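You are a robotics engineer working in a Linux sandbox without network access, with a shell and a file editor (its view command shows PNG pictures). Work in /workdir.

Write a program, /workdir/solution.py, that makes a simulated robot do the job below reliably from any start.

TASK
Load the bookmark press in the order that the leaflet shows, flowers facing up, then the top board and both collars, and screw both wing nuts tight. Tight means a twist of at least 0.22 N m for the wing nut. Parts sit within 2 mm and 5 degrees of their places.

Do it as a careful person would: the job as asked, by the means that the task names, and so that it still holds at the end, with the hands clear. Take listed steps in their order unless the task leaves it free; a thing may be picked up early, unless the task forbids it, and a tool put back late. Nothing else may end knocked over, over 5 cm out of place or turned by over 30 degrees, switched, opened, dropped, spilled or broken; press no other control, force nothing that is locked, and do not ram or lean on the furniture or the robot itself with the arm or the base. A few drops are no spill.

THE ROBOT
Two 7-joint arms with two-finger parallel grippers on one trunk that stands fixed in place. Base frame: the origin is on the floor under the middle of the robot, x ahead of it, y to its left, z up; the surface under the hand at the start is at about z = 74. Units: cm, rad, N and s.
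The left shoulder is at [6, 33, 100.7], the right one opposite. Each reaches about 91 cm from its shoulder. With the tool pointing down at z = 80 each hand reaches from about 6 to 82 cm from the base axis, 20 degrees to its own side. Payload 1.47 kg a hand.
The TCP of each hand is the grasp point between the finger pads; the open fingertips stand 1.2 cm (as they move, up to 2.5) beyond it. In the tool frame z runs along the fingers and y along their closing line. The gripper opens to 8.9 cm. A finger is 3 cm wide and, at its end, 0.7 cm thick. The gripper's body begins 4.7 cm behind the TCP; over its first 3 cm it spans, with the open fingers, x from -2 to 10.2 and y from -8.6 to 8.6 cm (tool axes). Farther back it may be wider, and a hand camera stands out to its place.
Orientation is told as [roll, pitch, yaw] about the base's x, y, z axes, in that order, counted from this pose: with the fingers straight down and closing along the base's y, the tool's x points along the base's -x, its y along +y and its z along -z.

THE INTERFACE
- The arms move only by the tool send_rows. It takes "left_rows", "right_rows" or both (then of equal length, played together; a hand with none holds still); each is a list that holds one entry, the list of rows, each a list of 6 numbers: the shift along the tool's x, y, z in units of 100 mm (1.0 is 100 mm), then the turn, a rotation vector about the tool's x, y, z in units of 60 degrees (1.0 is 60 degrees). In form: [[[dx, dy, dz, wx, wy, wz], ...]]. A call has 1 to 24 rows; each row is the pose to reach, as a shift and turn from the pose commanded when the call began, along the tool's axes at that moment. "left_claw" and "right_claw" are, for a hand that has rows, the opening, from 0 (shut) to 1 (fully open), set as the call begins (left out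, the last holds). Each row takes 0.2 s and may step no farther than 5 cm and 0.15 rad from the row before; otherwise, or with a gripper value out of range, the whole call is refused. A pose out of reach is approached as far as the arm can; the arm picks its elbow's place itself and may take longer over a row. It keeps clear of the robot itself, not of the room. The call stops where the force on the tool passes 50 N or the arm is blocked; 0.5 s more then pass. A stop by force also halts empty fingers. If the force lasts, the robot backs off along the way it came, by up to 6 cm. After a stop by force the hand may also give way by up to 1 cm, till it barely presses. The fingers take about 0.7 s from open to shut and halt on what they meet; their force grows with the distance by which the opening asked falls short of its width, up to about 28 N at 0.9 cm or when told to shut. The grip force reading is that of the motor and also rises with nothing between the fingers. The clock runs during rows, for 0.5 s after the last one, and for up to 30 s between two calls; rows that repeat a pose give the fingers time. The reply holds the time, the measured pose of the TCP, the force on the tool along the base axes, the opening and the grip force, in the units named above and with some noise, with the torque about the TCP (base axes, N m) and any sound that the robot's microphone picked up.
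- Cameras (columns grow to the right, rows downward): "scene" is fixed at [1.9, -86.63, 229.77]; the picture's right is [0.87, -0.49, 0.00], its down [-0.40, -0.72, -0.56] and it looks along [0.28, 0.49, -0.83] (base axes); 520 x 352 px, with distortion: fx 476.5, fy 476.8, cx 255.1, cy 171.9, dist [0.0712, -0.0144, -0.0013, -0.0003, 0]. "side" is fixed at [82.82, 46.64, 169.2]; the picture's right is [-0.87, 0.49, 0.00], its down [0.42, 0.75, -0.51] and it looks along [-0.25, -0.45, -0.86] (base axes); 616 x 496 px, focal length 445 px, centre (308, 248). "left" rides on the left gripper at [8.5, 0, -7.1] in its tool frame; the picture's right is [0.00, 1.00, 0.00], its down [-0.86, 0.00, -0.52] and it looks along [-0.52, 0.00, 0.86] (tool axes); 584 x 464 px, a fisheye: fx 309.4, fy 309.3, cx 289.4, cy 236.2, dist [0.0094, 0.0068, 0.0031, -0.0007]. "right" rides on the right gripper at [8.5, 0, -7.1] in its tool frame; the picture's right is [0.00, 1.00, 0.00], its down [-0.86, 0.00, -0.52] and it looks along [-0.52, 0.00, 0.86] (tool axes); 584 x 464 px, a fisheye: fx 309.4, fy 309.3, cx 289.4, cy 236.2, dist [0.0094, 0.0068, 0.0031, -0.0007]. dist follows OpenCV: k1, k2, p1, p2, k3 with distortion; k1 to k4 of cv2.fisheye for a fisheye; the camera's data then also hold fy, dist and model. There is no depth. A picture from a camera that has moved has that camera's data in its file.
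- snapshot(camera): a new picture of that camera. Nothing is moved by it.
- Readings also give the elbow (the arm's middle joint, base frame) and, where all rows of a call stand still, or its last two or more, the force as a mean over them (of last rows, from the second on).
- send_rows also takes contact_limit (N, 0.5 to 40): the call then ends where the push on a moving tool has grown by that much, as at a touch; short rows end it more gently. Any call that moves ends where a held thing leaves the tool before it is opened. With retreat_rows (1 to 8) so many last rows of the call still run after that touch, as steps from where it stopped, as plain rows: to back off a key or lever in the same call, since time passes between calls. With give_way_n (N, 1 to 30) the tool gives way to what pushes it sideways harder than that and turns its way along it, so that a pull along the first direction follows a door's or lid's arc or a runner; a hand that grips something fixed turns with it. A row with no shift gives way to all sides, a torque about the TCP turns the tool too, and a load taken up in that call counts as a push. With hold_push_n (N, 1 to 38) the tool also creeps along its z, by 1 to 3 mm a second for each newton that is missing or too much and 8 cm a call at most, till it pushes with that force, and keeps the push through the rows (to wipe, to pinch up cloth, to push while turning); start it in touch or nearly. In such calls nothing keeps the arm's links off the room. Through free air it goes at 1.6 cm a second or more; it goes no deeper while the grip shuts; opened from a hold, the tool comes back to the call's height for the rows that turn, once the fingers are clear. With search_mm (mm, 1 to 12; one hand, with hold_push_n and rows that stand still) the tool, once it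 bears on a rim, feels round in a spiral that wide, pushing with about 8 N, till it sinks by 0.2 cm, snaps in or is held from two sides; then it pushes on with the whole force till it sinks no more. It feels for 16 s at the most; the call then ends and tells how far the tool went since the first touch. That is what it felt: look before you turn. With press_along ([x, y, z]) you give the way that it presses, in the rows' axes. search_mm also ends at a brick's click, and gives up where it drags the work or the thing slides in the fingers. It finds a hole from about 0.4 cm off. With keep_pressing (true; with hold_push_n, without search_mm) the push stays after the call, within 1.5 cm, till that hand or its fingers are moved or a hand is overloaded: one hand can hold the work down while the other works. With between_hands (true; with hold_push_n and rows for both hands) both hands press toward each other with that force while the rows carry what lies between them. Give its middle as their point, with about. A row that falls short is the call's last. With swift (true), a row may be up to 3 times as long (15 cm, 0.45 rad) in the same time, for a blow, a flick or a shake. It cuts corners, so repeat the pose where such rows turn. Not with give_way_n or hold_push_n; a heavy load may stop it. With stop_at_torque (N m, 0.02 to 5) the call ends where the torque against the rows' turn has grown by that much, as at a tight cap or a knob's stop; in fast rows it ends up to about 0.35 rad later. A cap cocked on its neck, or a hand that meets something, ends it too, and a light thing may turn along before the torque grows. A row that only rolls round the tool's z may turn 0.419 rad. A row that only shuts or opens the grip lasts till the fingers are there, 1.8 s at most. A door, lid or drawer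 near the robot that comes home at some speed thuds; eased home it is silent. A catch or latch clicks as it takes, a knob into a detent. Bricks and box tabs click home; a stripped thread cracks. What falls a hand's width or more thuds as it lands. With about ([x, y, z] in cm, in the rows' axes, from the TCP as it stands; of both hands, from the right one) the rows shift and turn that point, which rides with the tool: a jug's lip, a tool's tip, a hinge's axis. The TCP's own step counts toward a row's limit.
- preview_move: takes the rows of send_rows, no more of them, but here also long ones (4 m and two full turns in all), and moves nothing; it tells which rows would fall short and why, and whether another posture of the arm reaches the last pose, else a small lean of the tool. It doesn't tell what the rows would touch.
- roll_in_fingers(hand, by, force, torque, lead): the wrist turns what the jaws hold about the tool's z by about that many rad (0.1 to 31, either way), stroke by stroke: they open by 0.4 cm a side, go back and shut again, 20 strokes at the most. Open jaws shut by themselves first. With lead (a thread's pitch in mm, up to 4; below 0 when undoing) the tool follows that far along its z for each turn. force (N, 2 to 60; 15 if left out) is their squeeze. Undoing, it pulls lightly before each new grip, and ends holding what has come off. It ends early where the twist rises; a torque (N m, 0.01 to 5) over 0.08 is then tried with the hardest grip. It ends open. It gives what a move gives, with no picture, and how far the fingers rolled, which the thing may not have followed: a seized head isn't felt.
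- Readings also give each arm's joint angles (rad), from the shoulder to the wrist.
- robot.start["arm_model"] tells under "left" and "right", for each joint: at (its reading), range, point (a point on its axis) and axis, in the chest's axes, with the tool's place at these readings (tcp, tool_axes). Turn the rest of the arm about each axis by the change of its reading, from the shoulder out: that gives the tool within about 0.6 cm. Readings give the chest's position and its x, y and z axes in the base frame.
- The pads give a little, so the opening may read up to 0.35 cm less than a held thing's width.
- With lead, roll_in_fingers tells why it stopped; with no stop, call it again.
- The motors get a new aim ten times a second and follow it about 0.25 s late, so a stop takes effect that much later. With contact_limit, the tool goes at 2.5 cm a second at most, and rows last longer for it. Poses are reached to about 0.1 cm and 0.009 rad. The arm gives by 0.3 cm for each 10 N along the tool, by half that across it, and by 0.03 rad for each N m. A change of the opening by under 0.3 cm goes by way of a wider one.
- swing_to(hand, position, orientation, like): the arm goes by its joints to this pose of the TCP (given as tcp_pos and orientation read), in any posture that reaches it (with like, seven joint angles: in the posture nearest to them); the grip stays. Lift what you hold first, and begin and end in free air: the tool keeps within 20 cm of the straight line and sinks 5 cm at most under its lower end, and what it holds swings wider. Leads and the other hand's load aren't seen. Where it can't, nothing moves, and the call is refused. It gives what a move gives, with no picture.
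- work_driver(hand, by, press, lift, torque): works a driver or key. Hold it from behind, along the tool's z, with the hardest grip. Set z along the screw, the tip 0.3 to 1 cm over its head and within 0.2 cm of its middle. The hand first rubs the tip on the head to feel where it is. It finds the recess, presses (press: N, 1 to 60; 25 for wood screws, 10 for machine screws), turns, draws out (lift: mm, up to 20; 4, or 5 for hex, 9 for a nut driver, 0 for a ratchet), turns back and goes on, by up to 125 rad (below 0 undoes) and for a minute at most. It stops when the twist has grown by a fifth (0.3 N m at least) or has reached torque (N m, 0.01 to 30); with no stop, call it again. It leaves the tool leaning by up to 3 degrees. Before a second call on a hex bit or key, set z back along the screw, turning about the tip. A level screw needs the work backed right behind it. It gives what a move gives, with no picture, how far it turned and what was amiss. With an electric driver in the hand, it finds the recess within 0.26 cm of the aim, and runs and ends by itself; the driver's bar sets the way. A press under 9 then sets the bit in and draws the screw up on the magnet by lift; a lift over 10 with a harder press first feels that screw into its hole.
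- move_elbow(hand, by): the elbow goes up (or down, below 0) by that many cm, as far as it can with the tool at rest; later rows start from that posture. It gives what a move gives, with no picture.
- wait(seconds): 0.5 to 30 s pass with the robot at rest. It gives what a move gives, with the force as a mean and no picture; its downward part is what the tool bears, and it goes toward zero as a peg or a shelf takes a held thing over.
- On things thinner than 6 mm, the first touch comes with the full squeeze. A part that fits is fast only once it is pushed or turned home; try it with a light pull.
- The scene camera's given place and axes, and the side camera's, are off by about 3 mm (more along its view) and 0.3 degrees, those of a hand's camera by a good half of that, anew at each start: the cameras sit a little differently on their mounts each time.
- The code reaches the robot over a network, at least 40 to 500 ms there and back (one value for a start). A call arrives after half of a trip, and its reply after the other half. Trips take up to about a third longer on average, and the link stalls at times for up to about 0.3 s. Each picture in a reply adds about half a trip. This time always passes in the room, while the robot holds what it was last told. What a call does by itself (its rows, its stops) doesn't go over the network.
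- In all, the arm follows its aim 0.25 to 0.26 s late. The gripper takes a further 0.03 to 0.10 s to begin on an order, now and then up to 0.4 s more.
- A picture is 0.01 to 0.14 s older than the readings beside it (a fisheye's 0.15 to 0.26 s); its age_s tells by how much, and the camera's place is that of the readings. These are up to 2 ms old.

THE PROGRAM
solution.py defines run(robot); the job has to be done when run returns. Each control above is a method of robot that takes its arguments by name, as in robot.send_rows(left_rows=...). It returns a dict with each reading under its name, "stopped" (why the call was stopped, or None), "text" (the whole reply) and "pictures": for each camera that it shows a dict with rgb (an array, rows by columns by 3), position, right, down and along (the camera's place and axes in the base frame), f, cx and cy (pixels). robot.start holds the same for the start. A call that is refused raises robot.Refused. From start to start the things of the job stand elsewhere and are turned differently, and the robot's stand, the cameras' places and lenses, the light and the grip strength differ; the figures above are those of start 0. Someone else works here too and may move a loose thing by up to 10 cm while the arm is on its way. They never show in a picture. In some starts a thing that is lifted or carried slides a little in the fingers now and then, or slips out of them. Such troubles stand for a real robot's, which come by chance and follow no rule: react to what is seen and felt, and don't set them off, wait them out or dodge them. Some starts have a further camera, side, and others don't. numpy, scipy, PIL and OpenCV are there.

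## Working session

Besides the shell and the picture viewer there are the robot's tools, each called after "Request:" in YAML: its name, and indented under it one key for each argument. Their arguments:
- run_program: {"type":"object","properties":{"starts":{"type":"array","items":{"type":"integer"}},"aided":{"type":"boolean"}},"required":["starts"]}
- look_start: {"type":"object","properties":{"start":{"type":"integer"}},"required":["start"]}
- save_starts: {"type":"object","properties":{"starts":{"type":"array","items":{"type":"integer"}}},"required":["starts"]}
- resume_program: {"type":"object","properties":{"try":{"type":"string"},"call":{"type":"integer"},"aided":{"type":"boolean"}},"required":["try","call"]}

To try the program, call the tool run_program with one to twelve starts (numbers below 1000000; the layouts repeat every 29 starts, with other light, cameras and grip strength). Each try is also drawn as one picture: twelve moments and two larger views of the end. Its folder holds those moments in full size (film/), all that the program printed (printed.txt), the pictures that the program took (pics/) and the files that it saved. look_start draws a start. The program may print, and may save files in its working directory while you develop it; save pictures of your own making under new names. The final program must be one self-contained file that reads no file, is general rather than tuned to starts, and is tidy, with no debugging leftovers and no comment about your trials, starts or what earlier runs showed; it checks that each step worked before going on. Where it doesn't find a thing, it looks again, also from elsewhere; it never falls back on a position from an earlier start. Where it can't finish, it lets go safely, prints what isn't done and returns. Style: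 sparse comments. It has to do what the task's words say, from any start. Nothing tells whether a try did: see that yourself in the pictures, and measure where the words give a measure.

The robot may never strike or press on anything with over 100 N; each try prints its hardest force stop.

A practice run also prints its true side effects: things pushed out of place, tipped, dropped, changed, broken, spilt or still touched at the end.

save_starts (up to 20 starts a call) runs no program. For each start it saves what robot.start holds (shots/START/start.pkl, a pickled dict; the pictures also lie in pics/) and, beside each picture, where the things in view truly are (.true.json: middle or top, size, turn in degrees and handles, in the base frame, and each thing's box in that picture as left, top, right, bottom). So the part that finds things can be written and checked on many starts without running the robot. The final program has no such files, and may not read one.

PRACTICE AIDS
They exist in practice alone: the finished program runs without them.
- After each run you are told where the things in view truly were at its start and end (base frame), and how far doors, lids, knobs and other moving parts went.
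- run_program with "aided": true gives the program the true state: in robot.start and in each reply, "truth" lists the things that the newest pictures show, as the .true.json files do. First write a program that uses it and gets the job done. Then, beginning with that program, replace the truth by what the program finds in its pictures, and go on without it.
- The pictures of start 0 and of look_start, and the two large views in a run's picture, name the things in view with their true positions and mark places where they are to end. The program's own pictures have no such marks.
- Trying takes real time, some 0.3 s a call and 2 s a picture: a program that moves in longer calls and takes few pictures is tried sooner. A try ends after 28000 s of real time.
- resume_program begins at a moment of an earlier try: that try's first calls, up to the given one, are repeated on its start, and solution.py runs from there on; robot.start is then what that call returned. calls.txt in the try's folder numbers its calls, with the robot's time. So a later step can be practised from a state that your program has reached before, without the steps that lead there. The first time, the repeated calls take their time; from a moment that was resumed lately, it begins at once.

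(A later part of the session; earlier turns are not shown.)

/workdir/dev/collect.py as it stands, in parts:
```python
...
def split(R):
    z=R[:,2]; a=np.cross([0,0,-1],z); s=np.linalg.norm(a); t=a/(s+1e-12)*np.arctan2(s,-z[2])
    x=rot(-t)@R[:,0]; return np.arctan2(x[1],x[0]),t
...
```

Request:
run_program:
  starts: [529,530,531,532,533,534,535,536,537,538,539,540]

```text
start 529: the program ran to its end; ended at 1193 s after 618 calls; force stops 0; side effects: none; picture: runs/039_start529/film.png
truly, at the start (base frame, cm): press base middle [57.7, 8.8, 77.6], turned 155.0 degrees; felt pad middle [69.5, 36.2, 75.4], turned -96.0 degrees; pink blotter middle [58.6, -18.6, 75.3], turned -113.0 degrees; corrugated card middle [53.2, 37.9, 75.4], turned -96.0 degrees; white blotter middle [61.3, 37.0, 75.3], turned -96.0 degrees; corrugated card middle [66.2, -21.8, 75.4], turned -113.0 degrees; blue blotter middle [51.0, -15.5, 75.3], turned -113.0 degrees; felt pad middle [73.8, -24.9, 75.4], turned -113.0 degrees; top board middle [83.4, 25.9, 75.3], turned 92.0 degrees; brass collar middle [60.1, 21.8, 74.5], turned 66.0 degrees; brass collar middle [81.0, 3.3, 74.5], turned -56.0 degrees; wing nut middle [53.0, 21.6, 75.0], turned 148.0 degrees; wing nut middle [74.7, 13.5, 75.0], turned -11.0 degrees; layer rest middle [62.4, -20.2, 74.6], turned -113.0 degrees; layer rest middle [65.4, 36.6, 74.6], turned -96.0 degrees
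truly, at the end (base frame, cm): press base middle [57.5, 8.8, 77.6], turned 152.0 degrees; felt pad middle [57.4, 8.8, 78.0], turned 152.0 degrees; pink blotter middle [57.5, 8.9, 76.2], turned 152.0 degrees; corrugated card middle [57.4, 8.9, 77.3], turned 152.0 degrees; white blotter middle [57.4, 8.8, 76.9], turned 152.0 degrees; corrugated card middle [57.5, 8.9, 76.6], turned 152.0 degrees; blue blotter middle [57.4, 8.8, 77.6], turned -28.0 degrees; felt pad middle [57.4, 8.9, 75.8], turned 152.0 degrees; top board middle [57.4, 8.7, 78.9], turned -28.0 degrees; brass collar middle [49.7, 12.9, 80.0], turned 51.0 degrees; brass collar middle [65.3, 4.8, 80.0], turned -37.0 degrees; wing nut middle [65.3, 4.7, 81.5], turned 161.0 degrees; wing nut middle [49.7, 12.9, 81.5], turned -14.0 degrees

start 530: the program ran to its end; ended at 680 s after 308 calls; force stops 0; side effects: none; picture: runs/039_start530/film.png
truly, at the start (base frame, cm): press base middle [35.6, -5.5, 77.6], turned 178.0 degrees; felt pad middle [63.9, 21.7, 75.4], turned -95.0 degrees; pink blotter middle [50.4, -37.3, 75.3], turned -86.0 degrees; corrugated card middle [47.5, 23.0, 75.4], turned -95.0 degrees; white blotter middle [55.7, 22.3, 75.3], turned -95.0 degrees; corrugated card middle [58.6, -36.8, 75.4], turned -86.0 degrees; blue blotter middle [42.3, -37.8, 75.3], turned -86.0 degrees; felt pad middle [66.8, -36.3, 75.4], turned -86.0 degrees; top board middle [72.1, 21.0, 75.8], turned -95.0 degrees; brass collar middle [60.5, -9.3, 74.5], turned -161.0 degrees; brass collar middle [50.1, -14.5, 74.5], turned -33.0 degrees; wing nut middle [68.4, -1.3, 75.0], turned 23.0 degrees; wing nut middle [54.9, -1.3, 75.0], turned 141.0 degrees; layer rest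 middle [54.5, -37.0, 74.6], turned -86.0 degrees; layer rest middle [59.8, 22.0, 74.6], turned -95.0 degrees
truly, at the end (base frame, cm): press base middle [35.6, -5.5, 77.6], turned 178.0 degrees; felt pad middle [35.6, -5.6, 75.8], turned -2.0 degrees; pink blotter middle [35.5, -5.6, 76.2], turned -2.0 degrees; corrugated card middle [35.5, -5.4, 76.6], turned 178.0 degrees; white blotter middle [35.5, -5.4, 76.9], turned -2.0 degrees; corrugated card middle [60.7, -50.8, 75.4], turned -88.0 degrees; blue blotter middle [42.7, -48.8, 75.3], turned -87.0 degrees; felt pad middle [65.3, -46.9, 75.7], turned -76.0 degrees; top board middle [72.1, 21.0, 75.8], turned -95.0 degrees; brass collar middle [60.5, -9.3, 74.5], turned -161.0 degrees; brass collar middle [50.1, -14.5, 74.5], turned -33.0 degrees; wing nut middle [68.4, -1.3, 75.0], turned 23.0 degrees; wing nut middle [54.9, -1.3, 75.0], turned 141.0 degrees; layer rest middle [55.0, -48.2, 74.6], turned -87.0 degrees
Not done: card, blue, felt, board, collar, collar, nut, nut (the card could not be gripped)

start 531: the program ran to its end; ended at 1071 s after 583 calls; force stops 0; side effects: none; picture: runs/039_start531/film.png
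truly, at the start (base frame, cm): press base middle [62.6, 9.0, 77.6], turned 116.0 degrees; felt pad middle [56.8, 36.3, 75.4], turned -92.0 degrees; pink blotter middle [56.8, -25.8, 75.3], turned -81.0 degrees; corrugated card middle [40.4, 36.9, 75.4], turned -92.0 degrees; white blotter middle [48.6, 36.6, 75.3], turned -92.0 degrees; corrugated card middle [64.9, -24.5, 75.4], turned -81.0 degrees; blue blotter middle [48.7, -27.1, 75.3], turned -81.0 degrees; felt pad middle [73.0, -23.2, 75.4], turned -81.0 degrees; top board middle [76.1, 44.4, 74.6], turned 72.0 degrees; brass collar middle [47.6, 17.1, 74.5], turned -13.0 degrees; brass collar middle [45.9, -7.9, 74.5], turned 139.0 degrees; wing nut middle [73.8, -1.5, 75.0], turned -108.0 degrees; wing nut middle [83.6, -21.8, 75.0], turned -96.0 degrees; layer rest middle [52.7, 36.4, 74.6], turned -92.0 degrees; layer rest middle [60.9, -25.1, 74.6], turned -81.0 degrees
truly, at the end (base frame, cm): press base middle [62.1, 8.4, 77.6], turned 118.0 degrees; felt pad middle [62.1, 8.4, 78.0], turned 117.0 degrees; pink blotter middle [62.1, 8.4, 76.2], turned 118.0 degrees; corrugated card middle [62.0, 8.4, 77.3], turned 118.0 degrees; white blotter middle [62.2, 8.4, 76.9], turned 118.0 degrees; corrugated card middle [62.1, 8.3, 76.6], turned 118.0 degrees; blue blotter middle [62.1, 8.4, 77.6], turned 117.0 degrees; felt pad middle [62.1, 8.4, 75.8], turned 118.0 degrees; top board middle [62.2, 8.3, 78.9], turned -62.0 degrees; brass collar middle [66.2, 0.6, 80.0], turned -4.0 degrees; brass collar middle [58.1, 16.2, 80.0], turned 168.0 degrees; wing nut middle [66.1, 0.6, 81.5], turned 40.0 degrees; wing nut middle [58.0, 16.2, 81.5], turned -15.0 degrees; layer rest middle [52.7, 36.4, 74.6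], turned -92.0 degrees

start 532: the program ran to its end; ended at 982 s after 505 calls; force stops 0; side effects: none; picture: runs/039_start532/film.png
truly, at the start (base frame, cm): press base middle [55.2, 10.4, 77.6], turned -173.0 degrees; felt pad middle [60.4, 33.4, 75.4], turned -90.0 degrees; pink blotter middle [50.7, -24.0, 75.3], turned -85.0 degrees; corrugated card middle [44.0, 33.4, 75.4], turned -90.0 degrees; white blotter middle [52.2, 33.4, 75.3], turned -90.0 degrees; corrugated card middle [58.8, -23.3, 75.4], turned -85.0 degrees; blue blotter middle [42.5, -24.8, 75.3], turned -85.0 degrees; felt pad middle [67.0, -22.5, 75.4], turned -85.0 degrees; top board middle [79.7, 39.4, 74.6], turned 133.0 degrees; brass collar middle [43.7, -5.6, 74.5], turned 5.0 degrees; brass collar middle [34.8, 6.1, 74.5], turned 121.0 degrees; wing nut middle [52.4, 18.7, 75.0], turned -4.0 degrees; wing nut middle [59.4, -7.3, 75.0], turned 176.0 degrees; layer rest middle [56.3, 33.4, 74.6], turned -90.0 degrees; layer rest middle [54.8, -23.6, 74.6], turned -85.0 degrees
truly, at the end (base frame, cm): press base middle [55.0, 10.2, 77.6], turned -173.0 degrees; felt pad middle [54.9, 10.1, 78.0], turned -173.0 degrees; pink blotter middle [54.9, 10.1, 76.2], turned -173.0 degrees; corrugated card middle [54.8, 10.1, 77.3], turned -173.0 degrees; white blotter middle [54.8, 10.2, 76.9], turned -173.0 degrees; corrugated card middle [54.9, 10.2, 76.6], turned -173.0 degrees; blue blotter middle [54.8, 10.1, 77.6], turned -174.0 degrees; felt pad middle [54.9, 10.1, 75.8], turned -174.0 degrees; top board middle [54.9, 10.2, 78.9], turned -173.0 degrees; brass collar middle [46.2, 9.2, 80.0], turned 24.0 degrees; brass collar middle [63.6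, 11.2, 80.0], turned 144.0 degrees; wing nut middle [63.7, 11.3, 81.5], turned -22.0 degrees; wing nut middle [46.2, 9.2, 81.5], turned 163.0 degrees; layer rest middle [56.3, 33.4, 74.6], turned -90.0 degrees; layer rest middle [54.8, -23.6, 74.6], turned -85.0 degrees

start 533: the program ran to its end; ended at 1160 s after 541 calls; force stops 0; side effects: none; picture: runs/039_start533/film.png
truly, at the start (base frame, cm): press base middle [48.3, -18.9, 77.6], turned -8.0 degrees; felt pad middle [72.2, 21.9, 75.4], turned -89.0 degrees; pink blotter middle [58.5, -39.5, 75.3], turned -75.0 degrees; corrugated card middle [55.8, 21.6, 75.4], turned -89.0 degrees; white blotter middle [64.0, 21.7, 75.3], turned -89.0 degrees; corrugated card middle [66.4, -37.4, 75.4], turned -75.0 degrees; blue blotter middle [50.6, -41.5, 75.3], turned -75.0 degrees; felt pad middle [74.4, -35.3, 75.4], turned -75.0 degrees; top board middle [82.1, 30.2, 75.6], turned -94.0 degrees; brass collar middle [53.1, 7.8, 74.5], turned -74.0 degrees; brass collar middle [64.0, -12.8, 74.5], turned 33.0 degrees; wing nut middle [62.6, -7.5, 75.0], turned 121.0 degrees; wing nut middle [75.1, -5.8, 75.0], turned -163.0 degrees; layer rest middle [68.1, 21.8, 74.6], turned -89.0 degrees; layer rest middle [62.5, -38.4, 74.6], turned -75.0 degrees
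truly, at the end (base frame, cm): press base middle [47.9, -18.8, 77.6], turned -11.0 degrees; felt pad middle [48.0, -18.7, 78.0], turned -11.0 degrees; pink blotter middle [47.9, -18.8, 76.2], turned -11.0 degrees; corrugated card middle [48.0, -18.8, 77.3], turned -11.0 degrees; white blotter middle [47.9, -18.7, 76.9], turned -11.0 degrees; corrugated card middle [48.0, -18.8, 76.6], turned -11.0 degrees; blue blotter middle [48.0, -18.8, 77.6], turned -11.0 degrees; felt pad middle [47.9, -18.8, 75.8], turned -11.0 degrees; top board middle [47.9, -18.7, 78.9], turned -11.0 degrees; brass collar middle [39.2, -17.2, 80.0], turned -105.0 degrees; brass collar middle [56.6, -20.4, 80.0], turned -10.0 degrees; wing nut middle [39.3, -17.2, 81.5], turned -148.0 degrees; wing nut middle [56.6, -20.5, 81.5], turned -165.0 degrees

start 534: the program ran to its end; ended at 1169 s after 543 calls; force stops 0; side effects: none; picture: runs/039_start534/film.png
truly, at the start (base frame, cm): press base middle [53.4, -1.4, 77.6], turned 96.0 degrees; felt pad middle [60.1, 26.4, 75.4], turned -102.0 degrees; pink blotter middle [50.9, -32.4, 75.3], turned -110.0 degrees; corrugated card middle [44.1, 30.0, 75.4], turned -102.0 degrees; white blotter middle [52.1, 28.2, 75.3], turned -102.0 degrees; corrugated card middle [58.6, -35.2, 75.4], turned -110.0 degrees; blue blotter middle [43.2, -29.6, 75.3], turned -110.0 degrees; felt pad middle [66.3, -38.0, 75.4], turned -110.0 degrees; top board middle [84.5, 31.1, 74.6], turned 124.0 degrees; brass collar middle [84.5, -31.0, 74.5], turned 29.0 degrees; brass collar middle [71.0, -19.0, 74.5], turned 69.0 degrees; wing nut middle [62.9, -3.4, 75.0], turned -20.0 degrees; wing nut middle [43.9, 1.7, 75.0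], turned 135.0 degrees; layer rest middle [56.1, 27.3, 74.6], turned -102.0 degrees; layer rest middle [54.8, -33.8, 74.6], turned -110.0 degrees
truly, at the end (base frame, cm): press base middle [52.9, -1.2, 77.6], turned 90.0 degrees; felt pad middle [53.0, -1.2, 78.0], turned 90.0 degrees; pink blotter middle [53.0, -1.2, 76.2], turned -90.0 degrees; corrugated card middle [53.0, -1.1, 77.3], turned 90.0 degrees; white blotter middle [53.0, -1.2, 76.9], turned 90.0 degrees; corrugated card middle [53.0, -1.2, 76.6], turned -90.0 degrees; blue blotter middle [53.0, -1.2, 77.6], turned -90.0 degrees; felt pad middle [52.9, -1.2, 75.8], turned -90.0 degrees; top board middle [53.1, -1.2, 78.9], turned -90.0 degrees; brass collar middle [53.0, 7.6, 80.0], turned 58.0 degrees; brass collar middle [52.9, -10.0, 80.0], turned 74.0 degrees; wing nut middle [52.9, -10.0, 81.5], turned 32.0 degrees; wing nut middle [52.9, 7.6, 81.5], turned -133.0 degrees; layer rest middle [54.8, -33.8, 74.6], turned -110.0 degrees; layer rest middle [56.1, 27.3, 74.6], turned -102.0 degrees

start 535: the program ran to its end; ended at 1727 s after 853 calls; force stops 0; side effects: none; picture: runs/039_start535/film.png
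truly, at the start (base frame, cm): press base middle [59.6, -2.4, 77.6], turned 25.0 degrees; felt pad middle [71.6, 24.0, 75.4], turned -80.0 degrees; pink blotter middle [57.9, -35.8, 75.3], turned -79.0 degrees; corrugated card middle [55.5, 21.2, 75.4], turned -80.0 degrees; white blotter middle [63.6, 22.6, 75.3], turned -80.0 degrees; corrugated card middle [66.0, -34.2, 75.4], turned -79.0 degrees; blue blotter middle [49.9, -37.3, 75.3], turned -79.0 degrees; felt pad middle [74.0, -32.7, 75.4], turned -79.0 degrees; top board middle [86.8, 31.8, 74.9], turned -97.0 degrees; brass collar middle [57.1, -15.8, 74.5], turned 166.0 degrees; brass collar middle [85.3, -7.5, 74.5], turned -33.0 degrees; wing nut middle [77.0, 8.0, 75.0], turned 160.0 degrees; wing nut middle [74.9, -12.8, 75.0], turned 157.0 degrees; layer rest middle [62.0, -35.0, 74.6], turned -79.0 degrees; layer rest middle [67.6, 23.3, 74.6], turned -80.0 degrees
truly, at the end (base frame, cm): press base middle [59.6, -2.1, 77.6], turned 18.0 degrees; felt pad middle [59.7, -2.1, 78.0], turned 18.0 degrees; pink blotter middle [59.6, -2.1, 76.2], turned -163.0 degrees; corrugated card middle [59.7, -2.1, 77.3], turned 18.0 degrees; white blotter middle [59.8, -2.1, 76.9], turned 18.0 degrees; corrugated card middle [59.7, -2.0, 76.6], turned 18.0 degrees; blue blotter middle [59.7, -2.2, 77.6], turned 18.0 degrees; felt pad middle [59.7, -2.2, 75.8], turned 18.0 degrees; top board middle [59.7, -2.1, 78.9], turned -162.0 degrees; brass collar middle [51.3, -4.8, 80.0], turned 166.0 degrees; brass collar middle [68.1, 0.6, 80.0], turned -27.0 degrees; wing nut middle [68.0, 0.6, 81.5], turned 157.0 degrees; wing nut middle [51.2, -4.8, 81.5], turned -156.0 degrees

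start 536: the program ran to its end; ended at 1017 s after 532 calls; force stops 0; side effects: none; picture: runs/039_start536/film.png
truly, at the start (base frame, cm): press base middle [46.8, -13.2, 77.6], turned 9.0 degrees; felt pad middle [65.0, 22.9, 75.4], turned -86.0 degrees; pink blotter middle [55.6, -30.4, 75.3], turned -93.0 degrees; corrugated card middle [48.7, 21.7, 75.4], turned -86.0 degrees; white blotter middle [56.8, 22.3, 75.3], turned -86.0 degrees; corrugated card middle [63.8, -30.9, 75.4], turned -93.0 degrees; blue blotter middle [47.4, -30.0, 75.3], turned -93.0 degrees; felt pad middle [72.0, -31.3, 75.4], turned -93.0 degrees; top board middle [86.5, 26.4, 74.9], turned 177.0 degrees; brass collar middle [57.3, 8.8, 74.5], turned 47.0 degrees; brass collar middle [58.8, -5.6, 74.5], turned -87.0 degrees; wing nut middle [70.3, 0.9, 75.0], turned 31.0 degrees; wing nut middle [41.9, 0.7, 75.0], turned 69.0 degrees; layer rest middle [60.9, 22.6, 74.6], turned -86.0 degrees; layer rest middle [59.7, -30.7, 74.6], turned -93.0 degrees
truly, at the end (base frame, cm): press base middle [46.9, -12.4, 77.6], turned 3.0 degrees; felt pad middle [46.9, -12.5, 78.0], turned 3.0 degrees; pink blotter middle [46.8, -12.5, 76.2], turned -176.0 degrees; corrugated card middle [47.0, -12.5, 77.3], turned 3.0 degrees; white blotter middle [46.9, -12.5, 76.9], turned 3.0 degrees; corrugated card middle [46.8, -12.4, 76.6], turned -176.0 degrees; blue blotter middle [47.0, -12.4, 77.6], turned -177.0 degrees; felt pad middle [46.9, -12.4, 75.8], turned -176.0 degrees; top board middle [47.1, -12.5, 78.9], turned -177.0 degrees; brass collar middle [55.7, -12.0, 80.0], turned 17.0 degrees; brass collar middle [38.2, -12.9, 80.0], turned -171.0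 degrees; wing nut middle [55.7, -11.9, 81.5], turned -41.0 degrees; wing nut middle [38.1, -12.9, 81.5], turned 129.0 degrees

start 537: the program ran to its end; ended at 348 s after 168 calls; force stops 0; side effects: none; picture: runs/039_start537/film.png
truly, at the start (base frame, cm): press base middle [38.3, -4.0, 77.6], turned -177.0 degrees; felt pad middle [61.3, 23.3, 75.4], turned -105.0 degrees; pink blotter middle [52.2, -33.9, 75.3], turned -91.0 degrees; corrugated card middle [45.4, 27.5, 75.4], turned -105.0 degrees; white blotter middle [53.4, 25.4, 75.3], turned -105.0 degrees; corrugated card middle [60.4, -34.0, 75.4], turned -91.0 degrees; blue blotter middle [44.0, -33.7, 75.3], turned -91.0 degrees; felt pad middle [68.6, -34.2, 75.4], turned -91.0 degrees; top board middle [69.2, 21.2, 75.8], turned -105.0 degrees; brass collar middle [55.8, -2.7, 74.5], turned -76.0 degrees; brass collar middle [70.9, -16.2, 74.5], turned -137.0 degrees; wing nut middle [48.9, 7.2, 75.0], turned 60.0 degrees; wing nut middle [63.0, -8.1, 75.0], turned 124.0 degrees; layer rest middle [56.3, -33.9, 74.6], turned -91.0 degrees; layer rest middle [57.3, 24.3, 74.6], turned -105.0 degrees
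truly, at the end (base frame, cm): press base middle [38.3, -4.0, 77.6], turned -177.0 degrees; felt pad middle [38.4, -4.0, 75.8], turned -177.0 degrees; pink blotter middle [38.2, -3.9, 76.2], turned 3.0 degrees; corrugated card middle [38.4, -3.9, 76.6], turned -177.0 degrees; white blotter middle [38.3, -4.0, 76.9], turned -177.0 degrees; corrugated card middle [60.4, -34.0, 75.4], turned -91.0 degrees; blue blotter middle [44.0, -33.7, 75.3], turned -91.0 degrees; felt pad middle [59.0, -24.6, 75.8], turned -63.0 degrees; top board middle [69.2, 21.2, 75.8], turned -105.0 degrees; brass collar middle [55.8, -2.7, 74.5], turned -76.0 degrees; brass collar middle [70.9, -16.2, 74.5], turned -137.0 degrees; wing nut middle [48.9, 7.2, 75.0], turned 60.0 degrees; wing nut middle [63.0, -8.1, 75.0], turned 124.0 degrees; layer rest middle [56.3, -33.9, 74.6], turned -91.0 degrees
Not done: card, blue, felt, board, collar, collar, nut, nut (no card is to be seen)

start 538: the program ran to its end; ended at 1117 s after 542 calls; force stops 0; side effects: none; picture: runs/039_start538/film.png
truly, at the start (base frame, cm): press base middle [43.9, 1.4, 77.6], turned -24.0 degrees; felt pad middle [59.5, 22.5, 75.4], turned -102.0 degrees; pink blotter middle [54.6, -26.6, 75.3], turned -82.0 degrees; corrugated card middle [43.5, 25.9, 75.4], turned -102.0 degrees; white blotter middle [51.5, 24.2, 75.3], turned -102.0 degrees; corrugated card middle [62.7, -25.5, 75.4], turned -82.0 degrees; blue blotter middle [46.5, -27.7, 75.3], turned -82.0 degrees; felt pad middle [70.9, -24.4, 75.4], turned -82.0 degrees; top board middle [81.0, 32.4, 74.6], turned 138.0 degrees; brass collar middle [76.3, 14.0, 74.5], turned -36.0 degrees; brass collar middle [66.9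, -5.0, 74.5], turned -143.0 degrees; wing nut middle [50.9, -9.5, 75.0], turned 56.0 degrees; wing nut middle [59.1, -0.2, 75.0], turned 173.0 degrees; layer rest middle [55.5, 23.3, 74.6], turned -102.0 degrees; layer rest middle [58.7, -26.1, 74.6], turned -82.0 degrees
truly, at the end (base frame, cm): press base middle [43.8, 1.6, 77.6], turned -26.0 degrees; felt pad middle [43.8, 1.5, 78.0], turned 154.0 degrees; pink blotter middle [43.7, 1.5, 76.2], turned -26.0 degrees; corrugated card middle [43.8, 1.6, 77.3], turned 154.0 degrees; white blotter middle [43.9, 1.6, 76.9], turned 154.0 degrees; corrugated card middle [43.9, 1.6, 76.6], turned -26.0 degrees; blue blotter middle [43.8, 1.5, 77.6], turned -26.0 degrees; felt pad middle [43.9, 1.6, 75.8], turned -26.0 degrees; top board middle [43.9, 1.5, 78.9], turned 154.0 degrees; brass collar middle [51.7, -2.2, 80.0], turned -67.0 degrees; brass collar middle [36.0, 5.5, 80.0], turned -121.0 degrees; wing nut middle [51.7, -2.3, 81.5], turned 152.0 degrees; wing nut middle [35.9, 5.5, 81.5], turned 153.0 degrees

start 539: the program ran to its end; ended at 400 s after 190 calls; force stops 0; side effects: none; picture: runs/039_start539/film.png
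truly, at the start (base frame, cm): press base middle [65.8, 6.8, 77.6], turned -43.0 degrees; felt pad middle [57.8, 30.4, 75.4], turned -100.0 degrees; pink blotter middle [57.3, -21.0, 75.3], turned -92.0 degrees; corrugated card middle [41.7, 33.3, 75.4], turned -100.0 degrees; white blotter middle [49.8, 31.8, 75.3], turned -100.0 degrees; corrugated card middle [65.5, -21.2, 75.4], turned -92.0 degrees; blue blotter middle [49.1, -20.7, 75.3], turned -92.0 degrees; felt pad middle [73.7, -21.4, 75.4], turned -92.0 degrees; top board middle [65.9, 28.9, 75.8], turned -100.0 degrees; brass collar middle [34.9, 3.0, 74.5], turned 172.0 degrees; brass collar middle [64.6, -6.2, 74.5], turned -148.0 degrees; wing nut middle [39.8, 14.9, 75.0], turned -168.0 degrees; wing nut middle [50.1, 10.1, 75.0], turned 26.0 degrees; layer rest middle [61.4, -21.1, 74.6], turned -92.0 degrees; layer rest middle [53.8, 31.1, 74.6], turned -100.0 degrees
truly, at the end (base frame, cm): press base middle [62.1, 8.2, 77.6], turned -43.0 degrees; felt pad middle [62.0, 8.3, 75.8], turned 137.0 degrees; pink blotter middle [62.1, 8.2, 76.2], turned 137.0 degrees; corrugated card middle [61.9, 10.0, 79.6], turned 138.0 degrees; white blotter middle [62.1, 8.1, 76.9], turned 137.0 degrees; corrugated card middle [62.0, 8.2, 76.6], turned 137.0 degrees; blue blotter middle [49.1, -20.7, 75.3], turned -92.0 degrees; felt pad middle [73.7, -21.4, 75.4], turned -92.0 degrees; top board middle [65.9, 28.9, 75.8], turned -100.0 degrees; brass collar middle [34.9, 3.0, 74.5], turned 172.0 degrees; brass collar middle [64.6, -6.2, 74.5], turned -148.0 degrees; wing nut middle [39.8, 14.9, 75.0], turned -168.0 degrees; wing nut middle [50.1, 10.1, 75.0], turned 26.0 degrees; layer rest middle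 [53.8, 31.1, 74.6], turned -100.0 degrees
Not done: card, blue, felt, board, collar, collar, nut, nut (no card is to be seen)

start 540: the program ran to its end; ended at 957 s after 517 calls; force stops 0; side effects: none; picture: runs/039_start540/film.png
truly, at the start (base frame, cm): press base middle [50.0, -0.5, 77.6], turned 10.0 degrees; felt pad middle [61.2, 27.8, 75.4], turned -80.0 degrees; pink blotter middle [46.4, -30.7, 75.3], turned -81.0 degrees; corrugated card middle [45.0, 25.0, 75.4], turned -80.0 degrees; white blotter middle [53.1, 26.4, 75.3], turned -80.0 degrees; corrugated card middle [54.5, -29.4, 75.4], turned -81.0 degrees; blue blotter middle [38.3, -31.9, 75.3], turned -81.0 degrees; felt pad middle [62.6, -28.2, 75.4], turned -81.0 degrees; top board middle [82.0, 36.0, 74.9], turned 38.0 degrees; brass collar middle [72.1, 12.4, 74.5], turned -137.0 degrees; brass collar middle [69.0, -3.2, 74.5], turned 36.0 degrees; wing nut middle [53.4, 11.1, 75.0], turned -23.0 degrees; wing nut middle [70.8, -13.5, 75.0], turned 122.0 degrees; layer rest middle [50.4, -30.0, 74.6], turned -81.0 degrees; layer rest middle [57.1, 27.1, 74.6], turned -80.0 degrees
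truly, at the end (base frame, cm): press base middle [50.0, -0.1, 77.6], turned 7.0 degrees; felt pad middle [50.2, -0.2, 78.0], turned 7.0 degrees; pink blotter middle [50.1, -0.1, 76.2], turned 8.0 degrees; corrugated card middle [50.2, 0.0, 77.3], turned 7.0 degrees; white blotter middle [50.0, -0.1, 76.9], turned 7.0 degrees; corrugated card middle [49.9, -0.1, 76.6], turned 7.0 degrees; blue blotter middle [50.2, -0.2, 77.6], turned 7.0 degrees; felt pad middle [49.9, -0.2, 75.8], turned 8.0 degrees; top board middle [50.2, -0.1, 78.9], turned 7.0 degrees; brass collar middle [41.4, -1.2, 80.0], turned -163.0 degrees; brass collar middle [58.9, 1.0, 80.0], turned 37.0 degrees; wing nut middle [58.8, 1.0, 81.5], turned -31.0 degrees; wing nut middle [41.3, -1.3, 81.5], turned -141.0 degrees; layer rest middle [50.4, -30.0, 74.6], turned -81.0 degrees; layer rest middle [57.1, 27.1, 74.6], turned -80.0 degrees
```

```bash
cd /workdir; cat dev/raw.py dev/mont.py; for s in 530 537 539; do ls runs/039_start$s/pics/*.png | wc -l; done; sed -n 30,60p runs/039_start537/calls.txt | cut -c1-150
```

```text
import sys; sys.path.insert(0,'/workdir/dev')
from looks import *
CAM=Pose([8.5,0,-7.1],np.array([[0,1,0],[-0.857,0,-0.515],[-0.515,0,0.857]]).T)
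def raw(run):
    d=glob.glob(f'/workdir/runs/{run}*')[0]
    calls=[l.split() for l in open(d+'/calls.txt') if l[0].isdigit()]
    snaps=[int(c[0]) for c in calls if c[3]=='snapshot']; P=sorted(glob.glob(d+'/pics/*.png'))[-len(snaps):]
    fix={'left':np.zeros(6),'right':np.zeros(6)}
    def get(i,opening=8.86):
        j=json.load(open(P[i][:-4]+'.json')); j['rgb']=cv2.imread(P[i])[...,::-1]
        u,_,w=np.linalg.svd(np.array([j[k] for k in('right','down','along')],float).T)
        v=View(j,fix['left' if 'left' in P[i] else 'right'],Pose(j['position'],u@w)*CAM.inv(),opening); v.call=snaps[i]; v.path=P[i]; return v
    get.n=len(P); get.calls=snaps
    return get
"""mont.py run out callA callB ... [crop=x0,y0,x1,y1] [k=2] [cols=3]: montage of the pictures taken at these calls"""
import sys,glob,pickle,cv2,numpy as np
run=glob.glob(f'/workdir/runs/{sys.argv[1]}*')[0]; o=dict(a.split('=') for a in sys.argv[3:] if '=' in a); calls=[int(a) for a in sys.argv[3:] if '=' not in a]
L=pickle.load(open(run+'/looks.pkl','rb')); P=sorted(glob.glob(run+'/pics/*.png')); P=P[len(P)-len(L):]
ims=[]
for c in calls:
    i=int(np.argmin([abs(l[0]-c) for l in L])); im=cv2.imread(P[i])
    if 'crop' in o: x0,y0,x1,y1=map(int,o['crop'].split(',')); im=im[y0:y1,x0:x1]
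    k=float(o.get('k',1)); im=cv2.resize(im,None,fx=k,fy=k,interpolation=cv2.INTER_CUBIC); cv2.putText(im,str(L[i][0]),(4,16),0,.55,(0,0,255),2); ims.append(im)
n=int(o.get('cols',3))
while len(ims)%n: ims.append(0*ims[0])
cv2.imwrite(f'/workdir/view/{sys.argv[2]}.png',np.vstack([np.hstack(ims[i:i+n]) for i in range(0,len(ims),n)]))
86
66
71
30 68.1 s send_rows
31 68.2 s snapshot
32 78.6 s send_rows
33 81.1 s send_rows
34 81.2 s snapshot
35 83.8 s send_rows
36 85.6 s send_rows
37 87.4 s send_rows
38 88.9 s send_rows
39 91.3 s send_rows
40 91.5 s snapshot
41 94.3 s send_rows
42 95.4 s wait
43 99.1 s send_rows
44 99.2 s snapshot
45 102.0 s send_rows
46 102.1 s snapshot
47 106.7 s send_rows
48 106.8 s snapshot
49 117.1 s send_rows
50 121.2 s send_rows
51 121.4 s snapshot
52 123.9 s send_rows
53 125.7 s send_rows
54 127.4 s send_rows
55 128.8 s send_rows
56 131.3 s send_rows
57 131.4 s snapshot
58 136.6 s send_rows
59 136.8 s snapshot
60 139.7 s send_rows
```

View /workdir/runs/039_start539/film.png

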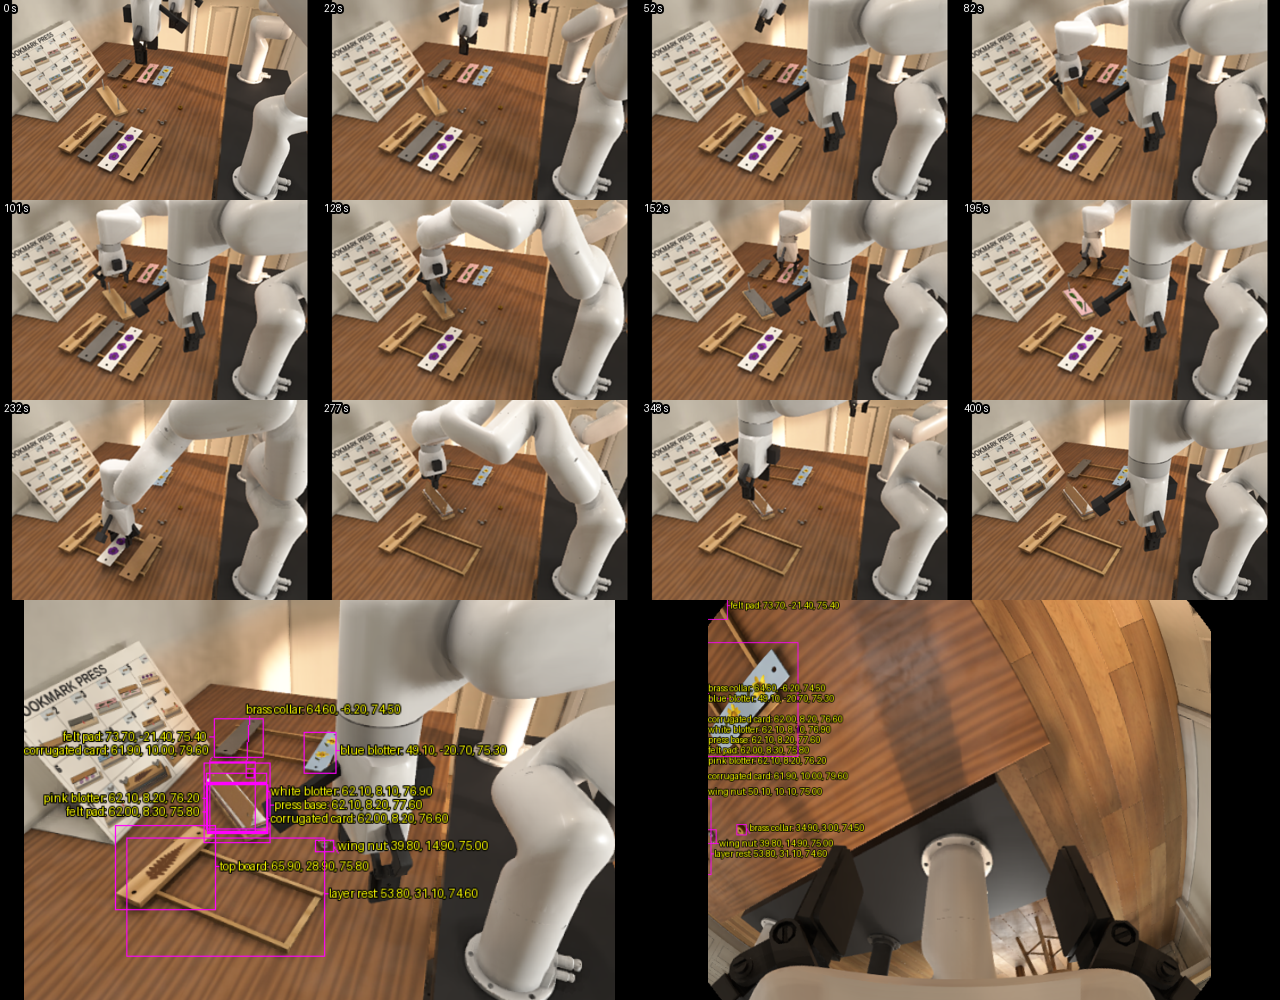

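```bash
cd /workdir && cat > dev/rm.py <<'E'
import sys,glob,cv2,numpy as np
def mont(run,calls,name,k=0.66,n=4):
    d=glob.glob(f'/workdir/runs/{run}*')[0]
    C=[l.split() for l in open(d+'/calls.txt') if l[0].isdigit()]
    snaps=[int(c[0]) for c in C if c[3]=='snapshot']; P=sorted(glob.glob(d+'/pics/*.png'))[-len(snaps):]
    print(run,'waits',[c[0] for c in C if c[3]=='wait'],'snaps',snaps)
    ims=[]
    for c in calls:
        i=int(np.argmin([abs(s-c) for s in snaps])); im=cv2.resize(cv2.imread(P[i]),None,fx=k,fy=k,interpolation=cv2.INTER_AREA); cv2.putText(im,str(snaps[i]),(4,16),0,.55,(0,0,255),2); ims.append(im)
    while len(ims)%n: ims.append(0*ims[0])
    if ims: cv2.imwrite(f'/workdir/view/{name}.png',np.vstack([np.hstack(ims[i:i+n]) for i in range(0,len(ims),n)]))
if __name__=='__main__': mont(sys.argv[1],list(map(int,sys.argv[3:])),sys.argv[2])
E
python dev/rm.py 039_start539 a; python dev/rm.py 039_start530 a;  python dev/rm.py 039_start537 a
```

```text
039_start539 waits ['129'] snaps [4, 6, 8, 10, 12, 14, 16, 19, 21, 23, 25, 27, 29, 31, 34, 43, 46, 52, 55, 57, 61, 64, 70, 73, 75, 80, 82, 88, 91, 93, 97, 100, 106, 109, 111, 113, 115, 119, 121, 127, 131, 133, 135, 137, 139, 141, 143, 145, 148, 150, 152, 154, 156, 158, 160, 163, 165, 167, 169, 171, 173, 175, 177, 181, 183, 185, 187]
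039_start530 waits ['42'] snaps [4, 6, 8, 10, 12, 14, 16, 19, 21, 23, 25, 27, 29, 31, 34, 40, 44, 46, 48, 51, 57, 59, 61, 65, 68, 74, 76, 78, 82, 84, 90, 92, 94, 98, 102, 108, 110, 112, 116, 119, 121, 129, 131, 133, 135, 140, 145, 150, 155, 160, 165, 170, 175, 177, 185, 187, 189, 191, 196, 201, 206, 211, 216, 221, 226, 231, 233, 241, 243, 245, 247, 252, 257, 262, 267, 272, 277, 282, 287, 292, 297, 302]
039_start537 waits ['42'] snaps [4, 6, 8, 10, 12, 14, 16, 19, 21, 23, 25, 27, 29, 31, 34, 40, 44, 46, 48, 51, 57, 59, 61, 63, 67, 70, 76, 78, 80, 82, 86, 89, 95, 97, 99, 103, 105, 111, 113, 115, 119, 122, 124, 127, 129, 131, 133, 135, 137, 139, 142, 144, 146, 148, 150, 152, 154, 156, 159, 161, 163, 165]
```

```bash
cd /workdir && python dev/rm.py 039_start539 a 131 133 135 137 139 141 143 145 >/dev/null; python dev/rm.py 039_start530 b 44 46 119 121 135 140 191 247 >/dev/null;  python dev/rm.py 039_start537 c 44 46 122 124 >/dev/null; python -c "
import cv2,numpy as np
cv2.imwrite('view/b.png',np.vstack([cv2.imread('view/b.png'),cv2.imread('view/c.png')]))"; sed -n 76,165p src/a_head.py
```

```text
class Pose:
    def __init__(self, p, R=np.eye(3)):
        self.p, self.R = np.array(p, float), R

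    def __mul__(self, other):
        return Pose(self.at(other.p), self.R @ other.R)

    def at(self, points):
        return np.asarray(points) @ self.R.T + self.p

    def local(self, points):
        return (np.asarray(points) - self.p) @ self.R

    def inv(self):
        return Pose(-self.p @ self.R, self.R.T)

    def moved(self, shift):
        return Pose(self.p + shift, self.R)

    def turned(self, angle):
        return Pose(self.p, rot(0, 0, angle) @ self.R)

    def raised_to(self, z):
        return Pose([self.p[0], self.p[1], z], self.R)

    @property
    def yaw(self):
        return np.arctan2(self.R[1, 0], self.R[0, 0])

    @property
    def tilt(self):
        return np.arccos(min(1.0, abs(self.R[2, 2])))


def level(x, y, z, yaw=0.0):
    return Pose([x, y, z], rot(0, 0, yaw))


def pointing_down(p, head, lean=0.0, roll=0.0):
    """Tool pose with its camera toward `head` and its fingers leaning that way."""
    return Pose(p, rot(0, 0, head) @ rot(0, -lean, 0) @ rot(np.pi + roll, 0, 0))


def trail(pose, x, *legs):
    """The poses of a flat part that is drawn along by the point x of its middle line, its far end trailing."""
    poses, (p, yaw) = [pose], (pose.at([x, 0, 0]), pose.yaw)
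    for leg in legs:
        count = round(20 * norm(leg) / sum(map(norm, legs)))
        for _ in range(count):
            p, yaw = p + leg / count, yaw + (x and leg / count @ heading(yaw + np.pi / 2) / (x + 10 * np.sign(x)))
            poses.append(level(*p - x * heading(yaw), yaw))
    return poses


def fingertip(opening):
    return np.interp(opening, [0, 1.1, 2.2, 3.63, 5.32, 6.65, 8.88], [2.46, 2.53, 2.52, 2.43, 2.22, 1.94, 1.22])


class Thing:
    """A part, posed by the middle of its underside."""

    def __init__(self, kind, pose, score=0.0, face_down=False):
        self.kind, self.pose, self.score, self.face_down = kind, pose, score, face_down

    def put(self, pose):
        return Thing(self.kind, pose, self.score, self.face_down)

    @property
    def size(self):
        return SIZE[self.kind]

    @property
    def small(self):
        return self.size[0] < 5

    @property
    def toppled(self):
        return self.kind.startswith("toppled")

    def body(self, step=0.6, grow=0.0):
        length, width, height = self.size
        axes = [np.linspace(-d / 2 - grow, d / 2 + grow, int(d / step) + 2) for d in (length, width)]
        return self.pose.at(grid(*axes, [0, height]))

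    def covers(self, point, grow=0.0):
        return (abs(self.pose.local(point)[..., :2]) < np.array(self.size[:2]) / 2 + grow).all(-1)
```

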